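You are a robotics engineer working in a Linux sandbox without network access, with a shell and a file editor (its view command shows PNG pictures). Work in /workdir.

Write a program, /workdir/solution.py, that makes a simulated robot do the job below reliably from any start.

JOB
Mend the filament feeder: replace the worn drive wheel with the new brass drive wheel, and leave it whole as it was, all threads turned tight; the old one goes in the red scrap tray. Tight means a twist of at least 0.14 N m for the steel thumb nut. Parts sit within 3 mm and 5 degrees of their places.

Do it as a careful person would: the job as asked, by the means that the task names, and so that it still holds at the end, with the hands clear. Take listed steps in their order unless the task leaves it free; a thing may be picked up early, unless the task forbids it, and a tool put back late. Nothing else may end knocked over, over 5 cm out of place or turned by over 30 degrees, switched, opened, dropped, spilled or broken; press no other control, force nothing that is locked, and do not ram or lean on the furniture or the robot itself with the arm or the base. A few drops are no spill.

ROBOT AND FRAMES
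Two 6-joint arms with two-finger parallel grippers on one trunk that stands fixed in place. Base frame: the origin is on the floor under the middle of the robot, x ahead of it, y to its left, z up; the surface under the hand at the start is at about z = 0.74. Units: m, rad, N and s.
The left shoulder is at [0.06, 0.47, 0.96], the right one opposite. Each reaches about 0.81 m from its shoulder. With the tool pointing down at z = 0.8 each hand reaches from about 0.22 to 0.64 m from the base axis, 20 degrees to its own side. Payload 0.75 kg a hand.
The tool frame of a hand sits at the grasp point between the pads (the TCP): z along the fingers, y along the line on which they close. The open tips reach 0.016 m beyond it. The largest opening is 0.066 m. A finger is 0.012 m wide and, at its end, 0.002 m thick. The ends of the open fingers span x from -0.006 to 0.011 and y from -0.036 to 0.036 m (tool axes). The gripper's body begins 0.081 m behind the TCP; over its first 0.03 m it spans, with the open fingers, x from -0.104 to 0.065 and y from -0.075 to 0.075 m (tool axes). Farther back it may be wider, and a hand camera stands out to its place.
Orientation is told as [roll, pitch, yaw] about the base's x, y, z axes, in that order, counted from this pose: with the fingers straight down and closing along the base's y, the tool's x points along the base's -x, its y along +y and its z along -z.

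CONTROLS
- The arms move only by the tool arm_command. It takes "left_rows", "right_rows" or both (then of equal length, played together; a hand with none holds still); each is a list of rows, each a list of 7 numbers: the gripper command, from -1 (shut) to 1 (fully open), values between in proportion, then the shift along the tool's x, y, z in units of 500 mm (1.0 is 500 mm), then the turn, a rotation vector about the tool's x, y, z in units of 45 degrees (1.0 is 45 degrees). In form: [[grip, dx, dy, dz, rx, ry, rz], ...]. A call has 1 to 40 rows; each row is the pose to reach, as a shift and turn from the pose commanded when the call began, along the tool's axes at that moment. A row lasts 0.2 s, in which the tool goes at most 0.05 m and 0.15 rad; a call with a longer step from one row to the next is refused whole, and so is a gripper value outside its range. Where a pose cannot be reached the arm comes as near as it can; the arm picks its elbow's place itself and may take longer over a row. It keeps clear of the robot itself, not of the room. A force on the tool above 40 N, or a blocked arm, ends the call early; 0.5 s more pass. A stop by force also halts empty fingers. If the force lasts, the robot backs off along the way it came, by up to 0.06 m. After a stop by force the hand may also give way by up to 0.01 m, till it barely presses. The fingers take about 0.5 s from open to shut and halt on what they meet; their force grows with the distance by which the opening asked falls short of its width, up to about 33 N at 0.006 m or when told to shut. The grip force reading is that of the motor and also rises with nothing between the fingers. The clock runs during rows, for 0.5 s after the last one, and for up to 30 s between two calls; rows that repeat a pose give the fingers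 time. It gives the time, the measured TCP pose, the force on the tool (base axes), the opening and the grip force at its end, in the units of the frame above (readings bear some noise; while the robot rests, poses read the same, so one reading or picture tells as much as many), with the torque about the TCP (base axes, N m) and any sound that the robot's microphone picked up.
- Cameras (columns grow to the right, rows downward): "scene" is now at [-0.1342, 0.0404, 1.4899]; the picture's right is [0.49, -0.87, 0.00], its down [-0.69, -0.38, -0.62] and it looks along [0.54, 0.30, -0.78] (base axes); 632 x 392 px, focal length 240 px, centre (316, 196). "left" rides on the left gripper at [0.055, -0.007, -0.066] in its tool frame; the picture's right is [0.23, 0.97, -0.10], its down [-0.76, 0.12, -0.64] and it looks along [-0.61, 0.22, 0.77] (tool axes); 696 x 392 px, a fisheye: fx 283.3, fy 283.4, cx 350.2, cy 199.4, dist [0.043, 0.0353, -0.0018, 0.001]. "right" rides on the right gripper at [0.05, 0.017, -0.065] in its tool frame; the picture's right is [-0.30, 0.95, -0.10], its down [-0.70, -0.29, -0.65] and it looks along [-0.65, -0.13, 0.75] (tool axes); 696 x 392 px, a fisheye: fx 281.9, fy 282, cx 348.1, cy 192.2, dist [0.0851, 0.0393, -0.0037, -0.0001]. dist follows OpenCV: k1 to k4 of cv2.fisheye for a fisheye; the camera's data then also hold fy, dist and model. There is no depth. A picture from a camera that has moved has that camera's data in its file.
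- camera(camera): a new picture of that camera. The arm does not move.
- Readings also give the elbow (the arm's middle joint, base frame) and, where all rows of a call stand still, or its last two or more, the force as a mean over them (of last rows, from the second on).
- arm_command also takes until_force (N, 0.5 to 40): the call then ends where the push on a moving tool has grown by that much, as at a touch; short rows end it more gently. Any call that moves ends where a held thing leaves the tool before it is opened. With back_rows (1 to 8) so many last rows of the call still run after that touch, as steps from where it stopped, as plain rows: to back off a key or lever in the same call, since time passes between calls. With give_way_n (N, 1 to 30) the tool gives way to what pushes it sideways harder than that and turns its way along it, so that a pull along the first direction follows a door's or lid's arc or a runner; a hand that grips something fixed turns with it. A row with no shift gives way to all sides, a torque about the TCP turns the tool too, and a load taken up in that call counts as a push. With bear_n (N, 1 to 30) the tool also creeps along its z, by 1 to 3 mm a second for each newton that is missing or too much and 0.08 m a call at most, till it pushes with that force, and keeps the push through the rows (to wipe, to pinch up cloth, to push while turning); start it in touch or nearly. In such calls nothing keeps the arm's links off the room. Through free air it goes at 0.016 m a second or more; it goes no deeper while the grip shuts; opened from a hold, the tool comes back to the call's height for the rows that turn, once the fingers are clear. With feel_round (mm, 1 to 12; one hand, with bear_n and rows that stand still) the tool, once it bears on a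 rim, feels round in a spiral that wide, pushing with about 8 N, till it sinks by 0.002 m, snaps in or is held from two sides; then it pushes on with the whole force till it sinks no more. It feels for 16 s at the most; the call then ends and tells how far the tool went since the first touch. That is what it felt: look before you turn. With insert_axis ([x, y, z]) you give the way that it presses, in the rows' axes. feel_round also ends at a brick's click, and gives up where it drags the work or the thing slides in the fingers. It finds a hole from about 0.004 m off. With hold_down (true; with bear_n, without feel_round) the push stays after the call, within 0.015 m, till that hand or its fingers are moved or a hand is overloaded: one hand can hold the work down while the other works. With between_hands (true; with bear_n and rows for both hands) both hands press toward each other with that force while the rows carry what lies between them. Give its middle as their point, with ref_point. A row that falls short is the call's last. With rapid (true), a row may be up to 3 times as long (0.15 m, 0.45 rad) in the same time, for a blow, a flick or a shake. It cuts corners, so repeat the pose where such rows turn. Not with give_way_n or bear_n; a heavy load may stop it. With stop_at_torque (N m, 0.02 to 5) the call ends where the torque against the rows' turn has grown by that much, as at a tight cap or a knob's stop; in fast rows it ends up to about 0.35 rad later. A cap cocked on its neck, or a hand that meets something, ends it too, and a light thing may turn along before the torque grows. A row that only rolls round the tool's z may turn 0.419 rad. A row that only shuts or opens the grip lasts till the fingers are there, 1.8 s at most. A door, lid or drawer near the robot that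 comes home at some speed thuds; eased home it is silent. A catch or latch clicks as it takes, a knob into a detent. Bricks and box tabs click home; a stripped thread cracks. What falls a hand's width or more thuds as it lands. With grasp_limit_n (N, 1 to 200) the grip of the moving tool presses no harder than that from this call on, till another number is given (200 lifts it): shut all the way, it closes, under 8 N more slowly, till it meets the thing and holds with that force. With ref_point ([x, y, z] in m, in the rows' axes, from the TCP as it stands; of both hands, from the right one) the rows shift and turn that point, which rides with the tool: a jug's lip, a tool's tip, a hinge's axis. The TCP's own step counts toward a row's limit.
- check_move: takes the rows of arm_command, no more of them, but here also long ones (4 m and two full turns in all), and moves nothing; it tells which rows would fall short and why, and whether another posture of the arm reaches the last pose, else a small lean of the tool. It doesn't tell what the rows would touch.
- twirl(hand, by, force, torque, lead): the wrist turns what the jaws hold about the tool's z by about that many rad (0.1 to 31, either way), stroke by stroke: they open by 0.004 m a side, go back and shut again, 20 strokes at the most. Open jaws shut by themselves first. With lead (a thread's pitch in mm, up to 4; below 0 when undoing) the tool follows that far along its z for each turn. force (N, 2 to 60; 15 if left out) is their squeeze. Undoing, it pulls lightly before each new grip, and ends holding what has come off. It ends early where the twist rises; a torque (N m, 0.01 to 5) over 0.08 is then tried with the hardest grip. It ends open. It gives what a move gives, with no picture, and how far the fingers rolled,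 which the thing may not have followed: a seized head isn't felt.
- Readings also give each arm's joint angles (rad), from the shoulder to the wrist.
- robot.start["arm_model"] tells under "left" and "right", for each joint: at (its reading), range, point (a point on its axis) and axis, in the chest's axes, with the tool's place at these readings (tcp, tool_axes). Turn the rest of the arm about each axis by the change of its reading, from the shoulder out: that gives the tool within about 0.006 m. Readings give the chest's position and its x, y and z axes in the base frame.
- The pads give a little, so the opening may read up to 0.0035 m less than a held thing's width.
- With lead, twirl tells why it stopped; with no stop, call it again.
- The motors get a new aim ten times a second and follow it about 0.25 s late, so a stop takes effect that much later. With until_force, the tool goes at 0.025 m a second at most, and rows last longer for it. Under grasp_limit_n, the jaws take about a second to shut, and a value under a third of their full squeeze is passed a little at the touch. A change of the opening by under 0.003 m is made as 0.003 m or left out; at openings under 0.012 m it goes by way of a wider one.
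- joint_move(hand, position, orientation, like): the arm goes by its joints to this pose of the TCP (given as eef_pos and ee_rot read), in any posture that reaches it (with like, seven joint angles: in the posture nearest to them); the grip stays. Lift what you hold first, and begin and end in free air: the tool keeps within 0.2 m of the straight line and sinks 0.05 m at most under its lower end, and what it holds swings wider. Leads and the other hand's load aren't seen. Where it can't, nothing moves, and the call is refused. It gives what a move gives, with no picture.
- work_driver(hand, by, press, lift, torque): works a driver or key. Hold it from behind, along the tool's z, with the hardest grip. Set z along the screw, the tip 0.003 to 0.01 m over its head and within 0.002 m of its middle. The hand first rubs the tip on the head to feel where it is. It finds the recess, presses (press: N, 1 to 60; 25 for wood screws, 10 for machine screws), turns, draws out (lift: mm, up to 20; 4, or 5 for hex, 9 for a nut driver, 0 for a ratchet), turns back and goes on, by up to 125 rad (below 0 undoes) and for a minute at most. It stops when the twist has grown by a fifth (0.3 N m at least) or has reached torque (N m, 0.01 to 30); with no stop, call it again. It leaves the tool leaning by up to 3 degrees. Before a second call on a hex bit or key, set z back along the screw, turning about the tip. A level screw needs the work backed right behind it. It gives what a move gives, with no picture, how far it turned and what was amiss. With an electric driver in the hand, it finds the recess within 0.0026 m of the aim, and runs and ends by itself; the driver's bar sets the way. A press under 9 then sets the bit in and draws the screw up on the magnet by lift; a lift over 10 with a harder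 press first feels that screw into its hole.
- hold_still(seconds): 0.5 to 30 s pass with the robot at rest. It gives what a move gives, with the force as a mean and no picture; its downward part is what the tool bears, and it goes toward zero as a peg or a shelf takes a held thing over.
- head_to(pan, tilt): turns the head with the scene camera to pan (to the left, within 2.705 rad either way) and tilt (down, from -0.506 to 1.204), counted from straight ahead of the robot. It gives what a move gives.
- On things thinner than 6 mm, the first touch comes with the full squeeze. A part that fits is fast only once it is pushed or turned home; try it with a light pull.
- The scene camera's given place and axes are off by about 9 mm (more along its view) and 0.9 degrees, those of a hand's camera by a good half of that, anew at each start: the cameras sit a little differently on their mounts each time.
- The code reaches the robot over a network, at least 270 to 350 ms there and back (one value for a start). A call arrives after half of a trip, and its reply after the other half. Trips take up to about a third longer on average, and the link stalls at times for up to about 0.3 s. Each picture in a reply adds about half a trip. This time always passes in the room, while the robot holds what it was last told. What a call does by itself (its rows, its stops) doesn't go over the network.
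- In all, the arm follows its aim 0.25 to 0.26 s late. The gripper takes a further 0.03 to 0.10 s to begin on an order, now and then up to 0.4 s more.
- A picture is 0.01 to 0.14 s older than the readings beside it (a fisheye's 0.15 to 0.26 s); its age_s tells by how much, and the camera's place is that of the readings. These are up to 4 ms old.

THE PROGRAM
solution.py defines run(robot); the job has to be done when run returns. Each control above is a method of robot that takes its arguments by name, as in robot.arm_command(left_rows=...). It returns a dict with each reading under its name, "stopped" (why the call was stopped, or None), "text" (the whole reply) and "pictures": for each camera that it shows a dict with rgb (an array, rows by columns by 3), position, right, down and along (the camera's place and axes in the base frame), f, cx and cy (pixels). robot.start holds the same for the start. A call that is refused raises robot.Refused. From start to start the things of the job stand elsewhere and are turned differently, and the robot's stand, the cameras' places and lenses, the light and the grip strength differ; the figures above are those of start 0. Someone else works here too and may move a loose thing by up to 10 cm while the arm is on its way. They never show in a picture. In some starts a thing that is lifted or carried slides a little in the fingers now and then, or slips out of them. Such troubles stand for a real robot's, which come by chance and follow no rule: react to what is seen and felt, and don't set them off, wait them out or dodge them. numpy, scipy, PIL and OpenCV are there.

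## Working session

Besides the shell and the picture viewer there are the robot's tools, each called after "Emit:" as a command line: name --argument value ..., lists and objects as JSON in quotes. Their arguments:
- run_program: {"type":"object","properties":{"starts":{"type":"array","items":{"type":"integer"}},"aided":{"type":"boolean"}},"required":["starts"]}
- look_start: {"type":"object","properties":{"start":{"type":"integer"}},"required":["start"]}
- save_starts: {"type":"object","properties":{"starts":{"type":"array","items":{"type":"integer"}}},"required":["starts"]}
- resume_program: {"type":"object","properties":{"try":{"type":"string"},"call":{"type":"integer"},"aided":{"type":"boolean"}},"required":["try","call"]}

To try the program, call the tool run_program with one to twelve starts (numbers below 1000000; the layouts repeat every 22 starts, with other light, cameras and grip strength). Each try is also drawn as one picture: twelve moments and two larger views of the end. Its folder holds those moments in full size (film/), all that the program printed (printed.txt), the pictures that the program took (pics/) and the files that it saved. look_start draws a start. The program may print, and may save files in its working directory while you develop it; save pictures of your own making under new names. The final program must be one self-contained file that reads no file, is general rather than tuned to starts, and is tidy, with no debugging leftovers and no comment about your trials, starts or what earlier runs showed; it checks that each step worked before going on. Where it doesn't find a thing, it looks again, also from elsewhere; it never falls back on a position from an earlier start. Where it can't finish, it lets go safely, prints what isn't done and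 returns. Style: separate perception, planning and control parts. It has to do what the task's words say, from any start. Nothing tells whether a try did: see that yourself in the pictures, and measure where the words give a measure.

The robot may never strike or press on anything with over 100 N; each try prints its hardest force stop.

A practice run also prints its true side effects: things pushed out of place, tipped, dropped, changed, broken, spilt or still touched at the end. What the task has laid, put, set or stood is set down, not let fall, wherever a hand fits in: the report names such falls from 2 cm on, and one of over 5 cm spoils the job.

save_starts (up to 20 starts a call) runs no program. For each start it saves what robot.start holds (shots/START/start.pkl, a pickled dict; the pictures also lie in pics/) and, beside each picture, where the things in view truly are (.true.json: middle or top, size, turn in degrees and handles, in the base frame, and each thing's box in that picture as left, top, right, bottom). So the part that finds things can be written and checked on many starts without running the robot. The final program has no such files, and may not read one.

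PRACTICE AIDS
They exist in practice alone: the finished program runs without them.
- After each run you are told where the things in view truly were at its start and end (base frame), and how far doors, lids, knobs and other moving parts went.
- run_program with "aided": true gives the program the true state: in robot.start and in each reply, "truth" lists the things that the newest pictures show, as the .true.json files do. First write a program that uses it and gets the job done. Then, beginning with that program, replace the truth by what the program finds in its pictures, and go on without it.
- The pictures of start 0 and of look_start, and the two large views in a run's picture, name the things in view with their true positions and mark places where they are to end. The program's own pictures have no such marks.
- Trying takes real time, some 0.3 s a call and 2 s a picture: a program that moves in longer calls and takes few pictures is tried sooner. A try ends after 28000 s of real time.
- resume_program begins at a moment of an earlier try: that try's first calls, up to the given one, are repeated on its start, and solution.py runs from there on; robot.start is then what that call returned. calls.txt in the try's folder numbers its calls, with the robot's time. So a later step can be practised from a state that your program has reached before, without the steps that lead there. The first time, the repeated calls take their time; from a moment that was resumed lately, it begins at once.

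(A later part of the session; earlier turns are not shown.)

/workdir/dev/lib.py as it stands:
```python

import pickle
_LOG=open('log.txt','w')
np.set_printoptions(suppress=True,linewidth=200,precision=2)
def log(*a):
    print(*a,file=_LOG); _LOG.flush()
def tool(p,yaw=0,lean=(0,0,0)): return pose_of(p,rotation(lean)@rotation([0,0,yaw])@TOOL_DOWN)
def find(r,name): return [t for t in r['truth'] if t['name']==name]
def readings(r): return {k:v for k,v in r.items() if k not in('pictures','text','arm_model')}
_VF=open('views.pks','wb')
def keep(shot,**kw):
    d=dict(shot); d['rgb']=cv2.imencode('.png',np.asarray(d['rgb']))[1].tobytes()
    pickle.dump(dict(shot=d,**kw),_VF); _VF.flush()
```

```bash
cd /workdir && ls && wc -l src/*.py dev/*.py && cat mk.sh && cat src/10_geometry.py src/15_models.py
```

```text
dev
mk.sh
pics
runs
shots
solution.py
src
start0
tab.py
   156 src/10_geometry.py
   111 src/15_models.py
   217 src/20_vision.py
   169 src/30_finders.py
    84 src/40_calibration.py
   227 src/50_bench.py
   174 src/60_arm.py
     2 dev/all.py
    22 dev/ba1.py
     6 dev/ba2.py
    26 dev/balib.py
    47 dev/base.py
    10 dev/cam0.py
     9 dev/crop.py
    28 dev/e1.py
    11 dev/e10.py
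    18 dev/e11.py
    27 dev/e12.py
    14 dev/e13.py
    18 dev/e14.py
    17 dev/e2.py
    11 dev/e3.py
    22 dev/e4.py
    24 dev/e5.py
    16 dev/e6.py
    31 dev/e7.py
    13 dev/e8.py
    15 dev/e9.py
    21 dev/err1.py
    47 dev/fitfinger.py
    13 dev/grid.py
    13 dev/lib.py
    10 dev/mktruth.py
    15 dev/mont.py
   210 dev/old_arm.py
    58 dev/ops.py
    13 dev/plot.py
    28 dev/pm.py
    13 dev/tab2.py
    44 dev/util.py
  2010 total
#!/bin/bash
# usage: mk.sh dev/eN.py
cd /workdir; cat src/[1-5]*.py dev/lib.py "$@" > solution.py
from functools import cached_property

import cv2
import numpy as np
from scipy.optimize import least_squares
from scipy.spatial.transform import Rotation

UP = np.array([0.0, 0.0, 1.0])
TOOL_DOWN = np.diag([-1.0, 1.0, -1.0])


# ======================================================================================
# Geometry. Lengths are millimetres, angles radians, poses 4 x 4 matrices.
# ======================================================================================

def unit(v):
    v = np.asarray(v, float)
    return v / np.maximum(np.linalg.norm(v, axis=-1, keepdims=True), 1e-12)


def rotation(vector):
    return cv2.Rodrigues(np.array(vector, float))[0]


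def rotation_vector(matrix):
    return Rotation.from_matrix(matrix).as_rotvec()


def pose_of(position=(0, 0, 0), axes=None):
    pose = np.eye(4)
    pose[:3, 3] = position
    if axes is not None:
        pose[:3, :3] = axes
    return pose


def inverse(pose):
    return pose_of(-pose[:3, :3].T @ pose[:3, 3], pose[:3, :3].T)


def transform(pose, points):
    return np.asarray(points, float) @ pose[:3, :3].T + pose[:3, 3]


def shifted(pose, shift):
    return pose_of(pose[:3, 3] + shift, pose[:3, :3])


def raised(pose, height):
    return shifted(pose, height * UP)


def turned(pose, vector, pivot):
    """The pose after a rotation about a point."""
    turn = rotation(vector)
    return pose_of(turn @ (pose[:3, 3] - pivot) + pivot, turn @ pose[:3, :3])


def angle_between(a, b):
    return float(np.arccos(np.clip(unit(a) @ unit(b), -1, 1)))


def turn_between(a, b):
    """Rotation vector of the shortest turn from direction a to direction b."""
    return unit(np.cross(a, b)) * angle_between(a, b)


def wrapped(angle, period=2 * np.pi):
    return (angle + period / 2) % period - period / 2


def heading_of(vector):
    return float(np.arctan2(vector[1], vector[0]))


def direction(heading):
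    return np.array([np.cos(heading), np.sin(heading), 0.0])


def pose_between(a, b, share):
    turn = rotation_vector(b[:3, :3] @ a[:3, :3].T)
    return pose_of(a[:3, 3] + share * (b[:3, 3] - a[:3, 3]), rotation(share * turn) @ a[:3, :3])


def pose_gap(a, b):
    """Shift and rotation vector that lead from pose a to pose b."""
    return np.r_[b[:3, 3] - a[:3, 3], rotation_vector(b[:3, :3] @ a[:3, :3].T)]


def distance(a, b):
    """How far apart two poses are, a radian counting as 100 mm."""
    return float(np.linalg.norm(pose_gap(a, b) * [1, 1, 1, 100, 100, 100]))


def poses_along(a, b, step, turn_step=0.11):
    gap = pose_gap(a, b)
    count = max(1, int(np.ceil(max(np.linalg.norm(gap[:3]) / step, np.linalg.norm(gap[3:]) / turn_step))))
    return [pose_between(a, b, (k + 1) / count) for k in range(count)]


class Solid:
    """A convex solid between two rings of corners, each counter-clockwise seen from +z."""

    def __init__(self, low, high, material, traced=True):
        n = len(low)
        self.material, self.traced = material, traced
        self.corners = np.vstack([low, high]).astype(float)
        low, high = self.corners[:n], self.corners[n:]
        i = np.arange(n)
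        j = (i + 1) % n
        sides = unit(np.cross(high[j] - low[i], high[i] - low[j]))
        caps = unit([-np.cross(low, low[j]).sum(0), np.cross(high, high[j]).sum(0)])
        self.normals = np.vstack([sides, caps])
        self.offsets = (self.normals @ self.corners.T).max(1)
        self.edges = np.vstack([np.c_[i, j], np.c_[i + n, j + n], np.c_[j, j + n]])
        self.faces = np.vstack([np.c_[i, np.full(n, n)], np.c_[i, np.full(n, n + 1)], np.c_[i, j]])
        self.middle = self.corners.mean(0)
        self.radius = np.linalg.norm(self.corners - self.middle, axis=1).max()

    def silhouette(self, eye):
        facing = self.normals @ eye > self.offsets
        return self.edges[facing[self.faces[:, 0]] != facing[self.faces[:, 1]]]

    def ranges(self, eye, rays):
        """How far each unit ray from the eye runs before it meets the solid (inf for a miss)."""
        out = np.full(len(rays), np.inf)
        to_middle = self.middle - eye
        near = to_middle @ to_middle - (rays @ to_middle) ** 2 < self.radius ** 2
        if near.any():
            slope = rays[near] @ self.normals.T
            reach = (self.offsets - self.normals @ eye) / np.where(np.abs(slope) < 1e-9, 1e-9, slope)
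            enter = np.where(slope < 0, reach, -np.inf).max(1)
            leave = np.where(slope >= 0, reach, np.inf).min(1)
            out[near] = np.where((enter < leave) & (leave > 0), enter, np.inf)
        return out

    def distances(self, points):
        """At least so far is each point from the solid; negative inside it."""
        return (points @ self.normals.T - self.offsets).max(1)


def prism(polygon, bottom, top, material, traced=True):
    polygon = np.asarray(polygon, float)
    ones = np.ones((len(polygon), 1))
    return Solid(np.hstack([polygon, bottom * ones]), np.hstack([polygon, top * ones]), material, traced)


def box(x, y, z, material, traced=True):
    return prism([(x[0], y[0]), (x[1], y[0]), (x[1], y[1]), (x[0], y[1])], z[0], z[1], material, traced)


def cylinder(radius, z, material, at=(0, 0), traced=True):
    sides = 16 if radius < 5 else 32
    angles = np.arange(sides) * 2 * np.pi / sides
    radius = radius / np.cos(np.pi / sides) ** (2 / 3)
    return prism(radius * np.c_[np.cos(angles), np.sin(angles)] + at, z[0], z[1], material, traced)


# ======================================================================================
# Models of the feeder, its parts and the hand. The feeder and its parts share one scale,
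# which is measured; a part's origin is the middle of its underside.
# ======================================================================================

USUAL_SCALE, USUAL_TABLE = 0.97, 740.0
STUD, PIN_TOP = 48.0, 110.0
FINGERTIP, WIDEST = 16.0, 66.0


def bore(top, at=(0, 0)):
    return cylinder(2.8, (top - 0.3, top + 0.02), "dark", at)


def tube(near, far):
    angles = np.arange(8) * np.pi / 4
    rings = [np.c_[10 + 2 * np.cos(angles), np.full(8, y), 59 - 2 * np.sin(angles)] for y in sorted((near, far))]
    return Solid(*rings, "white")


def scaled(solids, scale, shift=(0, 0, 0), traced=True):
    return [Solid(*np.split((solid.corners + shift) * scale, 2), solid.material, solid.traced and traced)
            for solid in solids]


class Kind:
    """A kind of part. The jaws take it by its width at its waist, and no lower than its hem."""

    def __init__(self, name, solids, width, waist, hem=1.5, is_round=True):
        self.name, self.solids, self.width, self.waist, self.hem = name, solids, width, waist, hem
        self.is_round, self.material = is_round, solids[0].material
        corners = np.vstack([solid.corners for solid in solids])
        self.height, self.radius = corners[:, 2].max(), np.hypot(*corners[:, :2].T).max()


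def drive_wheel(name, material):
    return Kind(name, [cylinder(8.8, (0, 9), material), cylinder(7.0, (9, 22), material), bore(22)], 14.0, 16.0, 10.5)


COVER_OUTLINE = [(59, -11), (59, 11), (25, 25), (-25, 25), (-59, 11), (-59, -11), (-25, -25), (25, -25)]
NEW_WHEEL = drive_wheel("brass drive wheel", "brass")
WORN_WHEEL = drive_wheel("worn drive wheel", "worn")
GEAR = Kind("white gear", [cylinder(17.3, (0, 9), "white"), cylinder(6.5, (9, 16), "white"), bore(16)], 35.0, 5.5)
COVER = Kind("cover", [prism(COVER_OUTLINE, 0, 8, "yellow")] + [bore(8, (u, 0)) for u in (-STUD, 0, STUD)],
             50.0, 5.5, is_round=False)
NUT = Kind("thumb nut", [cylinder(10.4, (5, 14), "steel"), cylinder(6.0, (0, 5), "steel"), bore(14)], 21.0, 8.0)
KNOB = Kind("red hand wheel", [cylinder(13.7, (0, 12), "red")], 27.5, 6.0)

FRAME = [box((-80, 80), (-42, 42), (0, 5), "dark"), box((-59.6, 59.6), (-31.8, 31.8), (46, 54), "blue"),
         box((-44, -1), (-21, 21), (5, 46), "motor", False), cylinder(2.5, (54, PIN_TOP), "pin", traced=False),
         cylinder(5.5, (54, 85), "pin", (-23, 0), False), box((10, 38), (-14, 14), (54, 66), "idler", False)]
for side in (-1, 1):
    FRAME += [cylinder(4.0, (54, 93), "post", (side * STUD, 0)), tube(side * 32, side * 50),
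              cylinder(2.5, (93, PIN_TOP), "pin", (side * STUD, 0), False),
              box((5, 15), sorted((side * 16, side * 32)), (54, 63), "blue")]


class Tray:
    FLOOR, RIM = 4.0, 28.0

    def __init__(self, pose, size):
        self.pose, self.size = pose, size
        x, y = size / 2
        self.solids = [box(sorted((side * x, side * (x - 4))), (-y, y), (0, self.RIM), "red") for side in (1, -1)]
        self.solids += [box((-x, x), sorted((side * y, side * (y - 4))), (0, self.RIM), "red") for side in (1, -1)]

    def holds(self, point):
        return bool((np.abs(transform(inverse(self.pose), point)[:2]) < self.size / 2 - 5).all())


def leaflet_solids(right, left):
    def ring(front, back, z):
        return np.array([(front, right, z), (back, right, z), (back, left, z), (front, left, z)])

    return [Solid(ring(-8, 220, 0), ring(120, 160, 295), "paper", False)]


def finger_solids(gap):
    def ring(side, left, right, inner, outer, z):
        corners = np.array([(left, inner, z), (right, inner, z), (right, outer, z), (left, outer, z)])
        return ((corners + (0, gap / 2, 0)) * (1, side, 1))[::side]

    solids = []
    for side in (1, -1):
        solids += [Solid(ring(side, -12.2, 14.1, 2.84, 14.84, -14), ring(side, -1.9, 8.0, 0, 1.6, FINGERTIP), "finger"),
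                   Solid(ring(side, -32, 28, 3, 33, -52), ring(side, -12.7, 14.6, 2.5, 15.8, -13), "finger", False)]
    return solids


def block_points(low, high, step):
    """Points on a tapering block whose ends are given as (x from, x to, y from, y to, z)."""
    points, layers = [], int(np.ceil(abs(high[4] - low[4]) / step))
    for layer, (x0, x1, y0, y1, z) in enumerate(np.linspace(low, high, layers + 1)):
        xs, ys = (np.linspace(a, b, int(np.ceil((b - a) / step)) + 1) for a, b in ((x0, x1), (y0, y1)))
        points += [(x, y, z) for x in xs for y in ys if layer in (0, layers) or x in (x0, x1) or y in (y0, y1)]
    return np.array(points)


FINGER_POINTS = np.vstack([block_points((-3, 9, 0, 2, FINGERTIP), (-13, 15, 2, 15, -14), 5),
                           block_points((-13, 15, 2, 15, -14), (-28, 28, 3, 27, -52), 8)])
BODY_POINTS = np.vstack([block_points((-24, 24, -75, 75, -62), (-24, 24, -75, 75, -95), 10),
                         block_points((-106, -40, -24, 24, -81), (-106, -40, -24, 24, -135), 12),
                         block_points((-35, 35, -35, 35, -95), (-55, 55, -55, 55, -230), 35)])
CAMERA_POINTS = block_points((-12, 18, -13, 13, 7), (-12, 18, -13, 13, -18), 8)


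def hand_points(gap, camera):
    finger = FINGER_POINTS + (0, gap / 2, 0)
    return np.vstack([finger, finger * (1, -1, 1), BODY_POINTS, CAMERA_POINTS + camera])
```

```bash
cd /workdir && cat src/20_vision.py src/30_finders.py
```

```text
# ======================================================================================
# Perception: fitting solid models to the edges of a picture.
# ======================================================================================

class Picture:
    """One picture with its lens."""

    def __init__(self, shot):
        self.rgb = cv2.GaussianBlur(np.asarray(shot["rgb"], np.float32), (0, 0), 0.6)
        self.focal = np.array([shot["f"], shot.get("fy", shot["f"])])
        self.centre = np.array([shot["cx"], shot["cy"]])
        self.bend = np.array(shot["dist"], float) if shot.get("model") == "fisheye" else None
        axes = Rotation.from_matrix(np.array([shot["right"], shot["down"], shot["along"]]).T).as_matrix()
        self.told_pose = pose_of(1000 * np.array(shot["position"], float), axes)
        self.size = np.array(self.rgb.shape[1::-1])

    def _bent(self, angle):
        if self.bend is None:
            return np.tan(np.minimum(angle, 1.5))
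        k, a2 = self.bend, np.minimum(angle, 1.5) ** 2
        return angle * (1 + a2 * (k[0] + a2 * (k[1] + a2 * (k[2] + a2 * k[3]))))

    def project(self, points):
        side = np.hypot(points[..., 0], points[..., 1]) + 1e-9
        scale = self._bent(np.arctan2(side, points[..., 2])) / side
        return points[..., :2] * scale[..., None] * self.focal + self.centre

    def rays(self, pixels):
        flat = (np.asarray(pixels, float) - self.centre) / self.focal
        radius = np.linalg.norm(flat, axis=-1, keepdims=True) + 1e-9
        table = np.linspace(0, 1.45, 600)
        angle = np.interp(radius, self._bent(table), table)
        return np.concatenate([flat / radius * np.sin(angle), np.cos(angle)], -1)

    def shows(self, pixels, margin=4):
        inside = ((pixels >= margin) & (pixels <= self.size - 1 - margin)).all(-1)
        return inside & (self.rays(pixels)[..., 2] > 0.45)

    def colours(self, pixels):
        pixels = np.asarray(pixels, np.float32)
        grid = pixels.reshape(len(pixels), -1, 2)
        out = cv2.remap(self.rgb, grid, None, cv2.INTER_CUBIC, borderMode=cv2.BORDER_REPLICATE)
        return np.maximum(out, 0).reshape(pixels.shape[:-1] + (3,))


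def tints(rgb):
    """Measures that are high on each of the materials that colour or darkness tells apart."""
    r, g, b = np.moveaxis(np.log(rgb + 12.0), -1, 0)
    warm = (r + g) / 2 - b
    return {"blue": b - r, "red": r - g, "yellow": warm, "brass": warm, "dark": -(r + g + b) / 3,
            "finger": -np.maximum(np.maximum(r, g), b)}


class Body:
    """Solids with their pose in the camera's frame."""

    def __init__(self, solids, pose):
        self.solids, self.pose = solids, pose


def first_hits(bodies, rays):
    """Range and material of what each ray from the camera meets first."""
    ranges = np.full(len(rays), np.inf)
    materials = np.full(len(rays), "", dtype="U8")
    for body in bodies:
        eye, local = inverse(body.pose)[:3, 3], rays @ body.pose[:3, :3]
        for solid in body.solids:
            reach = solid.ranges(eye, local)
            nearer = reach < ranges - 1e-3
            ranges[nearer], materials[nearer] = reach[nearer], solid.material
    return ranges, materials


class Outline:
    """Points on the visible outline of a body, and the edges that the picture has across it."""

    STEP = 0.5

    def __init__(self, picture, body, others=(), spacing=4.0):
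        self.picture = picture
        eye = inverse(body.pose)[:3, 3]
        starts, ends, middles, self.source = [], [], [], []
        for index, solid in enumerate(body.solids):
            if solid.traced:
                edges = solid.silhouette(eye)
                starts.append(solid.corners[edges[:, 0]])
                ends.append(solid.corners[edges[:, 1]])
                middles.append(np.tile(solid.middle, (len(edges), 1)))
                self.source.append(np.c_[np.full(len(edges), index), edges])
        starts, ends, middles = np.vstack(starts), np.vstack(ends), np.vstack(middles)

        def pixels_of(points):
            return picture.project(transform(body.pose, points))

        lengths = np.minimum(np.linalg.norm(pixels_of(ends) - pixels_of(starts), axis=1), 600)
        total = np.r_[0, np.cumsum(lengths)]
        marks = np.arange(spacing / 2, total[-1], spacing)
        edge = np.searchsorted(total, marks) - 1
        share = ((marks - total[edge]) / lengths[edge])[:, None]
        points = starts[edge] + share * (ends - starts)[edge]
        pixels = pixels_of(points)
        along = unit(pixels_of(points + 0.05 * unit(ends - starts)[edge]) - pixels)
        normals = np.c_[along[:, 1], -along[:, 0]]
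        inward = pixels_of(points + 0.05 * unit(middles[edge] - points)) - pixels
        normals *= -np.sign((normals * inward).sum(1))[:, None]

        bodies = [body, *others]
        seen = transform(body.pose, points)
        depth = np.linalg.norm(seen, axis=1)
        own = np.array([solid.material for solid in body.solids], dtype="U8")[np.vstack(self.source)[edge, 0]]
        hits = [first_hits(bodies, picture.rays(pixels + k * normals)) for k in (-2.0, 0.3, 3.0)]
        keep = picture.shows(pixels) & (seen[:, 2] > 0) & (hits[1][0] > depth - 1.0) & (hits[2][0] > depth - 4.0)
        keep &= (hits[0][1] == own) & (hits[1][1] != own) & (hits[2][1] == hits[1][1])
        self.source = np.c_[np.vstack(self.source)[edge], share][keep]
        self.points, self.pixels, self.normals = points[keep], pixels[keep], normals[keep]
        self.inner, self.outer = own[keep], hits[2][1][keep]

    def __len__(self):
        return len(self.points)

    def search(self, reach):
        """Rates every place within reach (pixels) across the outline as the edge looked for."""
        side = int(round(2.0 / self.STEP))
        count = int(np.ceil(reach / self.STEP)) + side
        across = np.arange(-count, count + 1) * self.STEP
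        along = np.c_[-self.normals[:, 1], self.normals[:, 0]]
        line = self.pixels[:, None] + across[:, None] * self.normals[:, None]
        rgb = np.mean([self.picture.colours(line + k * along[:, None]) for k in (-1.0, 0.0, 1.0)], 0)
        slope = np.linalg.norm(rgb[:, 2:] - rgb[:, :-2], axis=2)[:, side - 1:1 - side]
        before, after = tints(rgb[:, :-2 * side]), tints(rgb[:, 2 * side:])
        known, change = np.zeros(len(self), bool), np.zeros_like(slope)
        for name in before:
            for materials, sign in ((self.inner, 1), (self.outer, -1)):
                rows = (materials == name) & ~known
                change[rows] = sign * (before[name] - after[name])[rows]
                known |= rows
        level = rgb[:, side:-side].mean(2) + 30
        rating = np.clip((slope / level - 0.04) / 0.12, 0, 1)
        rating *= np.where(known[:, None], np.clip((change - 0.08) / 0.25, 0, 1), 0.5)
        left, mid, right = slope[:, :-2], slope[:, 1:-1], slope[:, 2:]
        peak = (mid > left) & (mid >= right)
        fine = np.where(peak, (left - right) / (2 * np.minimum(left + right - 2 * mid, -1e-6)), 0)
        self.offsets = across[side + 1:-side - 1] + fine * self.STEP
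        self.ratings = np.where(peak, rating[:, 1:-1], 0)
        return self

    def best_shift(self, reach):
        """The shift of the whole outline, within reach, that lays most of it on rated edges."""
        smooth = cv2.GaussianBlur(self.ratings.astype(np.float32), (13, 1), 2.5)
        steps = np.arange(-reach, reach + 0.1, 1.0)
        shifts = np.array([(x, y) for x in steps for y in steps if np.hypot(x, y) <= reach])
        columns = np.round(shifts @ self.normals.T / self.STEP).astype(int) + smooth.shape[1] // 2
        votes = smooth[np.arange(len(self)), np.clip(columns, 0, smooth.shape[1] - 1)].sum(1)
        return shifts[np.argmax(votes * (1 - 0.2 * (shifts ** 2).sum(1) / reach ** 2))]

    def matches(self, expected, spread):
        """For each point, the edge near where it is expected, and a weight for it."""
        weights = self.ratings * np.exp(-0.5 * ((self.offsets - expected[:, None]) / spread) ** 2)
        rows, best = np.arange(len(self)), weights.argmax(1)
        return self.offsets[rows, best], weights[rows, best]


class Fit:
    """A fitted pose, with the share of the outline found and the covariance of the pose."""

    def __init__(self, pose, support=0.0, count=0, covariance=None):
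        self.pose, self.support, self.count = pose, support, count
        self.covariance = np.eye(6) * 1e4 if covariance is None else covariance


def belief(shift, turn, axes=None):
    """Information matrix for standard deviations of shift and turn along the given axes."""
    axes = np.eye(3) if axes is None else axes
    matrix = np.zeros((6, 6))
    matrix[:3, :3] = axes @ np.diag(np.broadcast_to(shift, 3) ** -2.0) @ axes.T
    matrix[3:, 3:] = axes @ np.diag(np.broadcast_to(turn, 3) ** -2.0) @ axes.T
    return matrix


def fit_pose(picture, body, others, prior, reach, pivot=(0, 0, 0), spacing=4.0):
    """Moves a body so that its outline lies on the picture's edges.

    The body's pose is the first guess, right to within reach (pixels); prior is the information
    that the guess carries about the pivot (a point of the body) and the axes.
    """
    guess = body.pose
    body = Body(body.solids, guess)
    anchor = transform(guess, pivot)
    stages = [(reach, [4.0, 3.0, 2.5]), (6, [2.5, 2.0, 1.5]), (4, [1.5, 1.0, 0.8, 0.8])]
    for stage, (span, spreads) in enumerate(stages):
        outline = Outline(picture, body, others, spacing)
        if len(outline) < 8:
            return Fit(guess)
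        outline.search(span + (6 if stage == 0 else 0))
        expected = np.zeros(len(outline))
        if stage == 0 and reach > 3:
            expected = outline.normals @ outline.best_shift(reach)
        for spread in spreads:
            for _ in range(2):
                found, weights = outline.matches(expected, spread)
                seen, centre = transform(body.pose, outline.points), transform(body.pose, pivot)
                pixels = picture.project(seen)
                slope = np.stack([((picture.project(seen + 0.01 * e) - pixels) * outline.normals).sum(1) / 0.01
                                  for e in np.eye(3)], 1)
                rows = np.hstack([slope, np.cross(seen - centre, slope)])
                error = found - ((pixels - outline.pixels) * outline.normals).sum(1)
                weights = weights * spacing / (4.0 * max(spread, 1.0) ** 2)
                drift = np.r_[centre - anchor, rotation_vector(body.pose[:3, :3] @ guess[:3, :3].T)]
                information = rows.T @ (rows * weights[:, None]) + prior
                step = np.linalg.solve(information, rows.T @ (weights * error) - prior @ drift)
                body.pose = shifted(turned(body.pose, step[3:], centre), step[:3])
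                expected = found - error + rows @ step
    found, weights = outline.matches(expected, 1.5)
    hit = (np.abs(found - expected) < 1.2) & (weights > 0.1)
    return Fit(body.pose, float(hit.mean()), int(hit.sum()), np.linalg.inv(information))


# ======================================================================================
# Perception: finding things by their colours.
# ======================================================================================

class Grid:
    """Square cells on the table around a point."""

    def __init__(self, middle, half, cell):
        xs, ys = (np.arange(-h, h + 0.1, cell) + m for m, h in zip(middle, np.broadcast_to(half, 2)))
        self.cell, self.places = cell, np.stack(np.meshgrid(xs, ys, indexing="ij"), -1)

    def points(self, z):
        return np.concatenate([self.places, np.full(self.places.shape[:2] + (1,), z)], -1)

    def holds(self, points):
        return ((points[..., :2] >= self.places[0, 0]) & (points[..., :2] <= self.places[-1, -1])).all(-1)


WORK_AREA = Grid((520, 50), (300, 650), 4.0)


def patches(mask, closing=3):
    """The connected patches of a mask, each as its cells (row, column), the largest first."""
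    disc = cv2.getStructuringElement(cv2.MORPH_ELLIPSE, (closing, closing))
    count, labels, stats, _ = cv2.connectedComponentsWithStats(
        cv2.morphologyEx(mask.astype(np.uint8), cv2.MORPH_CLOSE, disc))
    order = 1 + np.argsort(-stats[1:, cv2.CC_STAT_AREA])[:40]
    return [np.argwhere(labels == label) for label in order if stats[label, cv2.CC_STAT_AREA] >= 6]


class View(Picture):
    """A picture with the pose that it was taken from, over a table of known height.

    Screens are the known things, as pairs of solids and pose, that may hide the table.
    """

    COARSE = 4

    def __init__(self, shot, pose, table, screens=()):
        super().__init__(shot)
        self.pose, self.table = self.told_pose if pose is None else pose, table
        self.screens = [self.body(*screen) for screen in screens]

    def body(self, solids, pose):
        return Body(solids, inverse(self.pose) @ pose)

    def pixels_of(self, points):
        return self.project(transform(inverse(self.pose), points))

    def ground(self, pixels, height=0.0):
        """Where the rays of pixels come down to a height above the table."""
        rays, eye = self.rays(pixels) @ self.pose[:3, :3].T, self.pose[:3, 3]
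        return eye + rays * (self.table + height - eye[2]) / np.minimum(rays[..., 2:], -1e-3)

    def sample(self, mask, points):
        pixels = self.pixels_of(points)
        column, row = np.moveaxis(np.clip(np.round(pixels).astype(int), 0, self.size - 1), -1, 0)
        return mask[row, column] & ((pixels >= 0) & (pixels <= self.size - 1)).all(-1)

    @cached_property
    def unscreened(self):
        """The pixels that look at the work area past the screens."""
        pixels = np.stack(np.meshgrid(*[np.arange(1.5, n, self.COARSE) for n in self.size]), -1)
        clear = np.isinf(first_hits(self.screens, self.rays(pixels).reshape(-1, 3))[0]).reshape(pixels.shape[:2])
        clear &= self.shows(pixels, 0) & WORK_AREA.holds(self.ground(pixels))
        return cv2.resize(clear.astype(np.uint8), tuple(self.size.tolist()), interpolation=cv2.INTER_NEAREST) > 0

    @cached_property
    def masks(self):
        """For each material, the pixels that differ from the wood around them as it does."""
        r, g, b = np.moveaxis(np.log(cv2.GaussianBlur(self.rgb, (0, 0), 0.7) + 12.0), -1, 0)
        shades = np.stack([r - g, (r + g) / 2 - b, (r + g + b) / 3], -1)
        coarse, usable = (image[2::self.COARSE, 2::self.COARSE] for image in (shades, self.unscreened))
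        usable = usable & (coarse[..., 2] > 4.1) & (coarse[..., 0] < 0.6) & (coarse[..., 1] < 1.0)
        wood = typical = np.median(coarse[usable], 0) if usable.any() else np.zeros(3, np.float32)
        for _ in range(3):
            weight = (usable & (np.abs(coarse - wood) < (0.1, 0.1, 0.6)).all(-1)).astype(np.float32)
            wood = ((cv2.GaussianBlur(coarse * weight[..., None], (0, 0), 9) + 0.002 * typical)
                    / (cv2.GaussianBlur(weight, (0, 0), 9) + 0.002)[..., None])
        red, warm, light = np.moveaxis(shades - cv2.resize(wood, tuple(self.size.tolist())), -1, 0)
        pale = (warm < -0.11) & (warm > -0.75) & (light > -0.8) & (red < 0.3)
        return {"red": red > 0.55, "yellow": (warm > 0.5) & (red < 0.55), "blue": warm < -0.75,
                "brass": (warm > 0.24) & (red < 0.55), "steel": pale, "white": pale,
                "worn": (light < -0.45) & (np.abs(warm + 0.25) < 0.45) & (red < 0.55), "paper": pale & (light > 0),
                "wood": (np.abs(red) < 0.1) & (np.abs(warm) < 0.14) & (light > -0.5)}


def find_feeder(view, scale):
    """A rough pose of the whole feeder, right but for half a turn, or None."""
    def marks(material, z, *places):
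        quarter = np.array([(u, v, z) for u, v in places], float)
        return material, scale * np.vstack([quarter * (a, b, 1) for a in (1, -1) for b in (1, -1)])

    signs = [marks("red", 114, (6, 6)), marks("yellow", 101, (20, 17), (28, 4), (32, 15)),
             marks("blue", 52, (20, 29), (50, 27), (57, 18))]
    counters = [marks("yellow", 101, (15, 38), (52, 28), (70, 0)), marks("red", 114, (20, 20))]
    seeds = np.argwhere(view.masks["red"])[:, ::-1]
    seeds = view.ground(seeds[::len(seeds) // 1500 + 1], 114 * scale) - 114 * scale * UP
    seeds, headings, scores = seeds[WORK_AREA.holds(seeds)], np.arange(0, np.pi, np.pi / 36), []
    if not len(seeds):
        return None
    for heading in headings:
        shares = [view.sample(view.masks[material], seeds[:, None] + points @ rotation(heading * UP).T).mean(1)
                  for material, points in signs + counters]
        scores.append(sum(shares[:len(signs)]) - sum(shares[len(signs):]))
    if np.max(scores) < 1.7:
        return None
    turns, places = np.nonzero(scores > np.max(scores) - 0.12)
    heading = np.angle(-np.exp(2j * headings[turns]).sum()) / 2 - np.pi / 2
    return pose_of(seeds[places].mean(0), rotation(heading * UP))


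def rectangle_of(places, z):
    """The smallest rectangle round some places: its pose, long side first, and its size."""
    corners = cv2.boxPoints(cv2.minAreaRect(places.astype(np.float32)))
    sides = sorted(np.diff(corners[:3], axis=0), key=np.linalg.norm, reverse=True)
    return pose_of([*corners.mean(0), z], rotation(heading_of(sides[0]) * UP)), np.linalg.norm(sides, axis=1)


def find_tray(view):
    """The scrap tray, if all of it is in view: what is red both at the table and at its rim."""
    red = view.masks["red"]
    footprint = view.sample(red, WORK_AREA.points(view.table + 3)) & view.sample(red, WORK_AREA.points(view.table + 20))
    for cells in patches(footprint, 5)[:1]:
        pose, size = rectangle_of(WORK_AREA.places[tuple(cells.T)], view.table)
        if 80 < size[0] < 150 and 55 < size[1] < 115 and len(cells) * WORK_AREA.cell ** 2 > 0.8 * size.prod():
            return Tray(pose, size)
    return None


def find_leaflet(view):
    """The space that the leaflet takes up behind its front edge, as solids and pose, or None."""
    paper = view.sample(view.masks["paper"], WORK_AREA.points(view.table))
    for cells in patches(paper, 7)[:3]:
        places = WORK_AREA.places[tuple(cells.T)]
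        front = places[np.unique(cells[:, 1], return_index=True)[1]]
        lines = []
        for heading in np.arange(-0.7, 0.7, 0.01):
            depths = front @ direction(heading)[:2]
            votes = np.exp(-0.5 * ((depths[:, None] - depths) / 3.0) ** 2).sum(1)
            lines.append((votes.max(), heading, depths[votes.argmax()]))
        votes, heading, depth = max(lines)
        if votes * WORK_AREA.cell > 80:
            pose = pose_of(depth * direction(heading) + view.table * UP, rotation(heading * UP))
            behind, along = ((places - pose[:2, 3]) @ pose[:2, :2]).T
            return leaflet_solids(along[behind < 70].min(), along[behind < 70].max()), pose
    return None


def spot_parts(view, kind, scale):
    """Places on the table where there is a patch of about this kind's colour and size."""
    places = []
    for cells in patches(view.masks[kind.material] & view.unscreened, 3 if view.bend is None else 7):
        pixel = cells.mean(0)[::-1]
        corner, right, down = view.ground(pixel + [(0, 0), (1, 0), (0, 1)], scale * kind.height / 2)
        sight = unit(corner - view.pose[:3, 3])
        shadow = np.pi * kind.radius * kind.width / 2 + kind.width * kind.height * np.hypot(*sight[:2]) / -sight[2]
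        if 0.3 < len(cells) * np.linalg.norm(np.cross(right - corner, down - corner)) / (scale ** 2 * shadow) < 2.6:
            places.append(np.r_[corner[:2], view.table])
    return places


def free_room(view):
    """For each cell of the work area, how far it is from anything but bare table."""
    bare = view.sample(view.masks["wood"] & view.unscreened, WORK_AREA.points(view.table))
    bare = np.pad(cv2.medianBlur(bare.astype(np.uint8), 3), 1)
    return cv2.distanceTransform(bare, cv2.DIST_L2, 5)[1:-1, 1:-1] * WORK_AREA.cell
```

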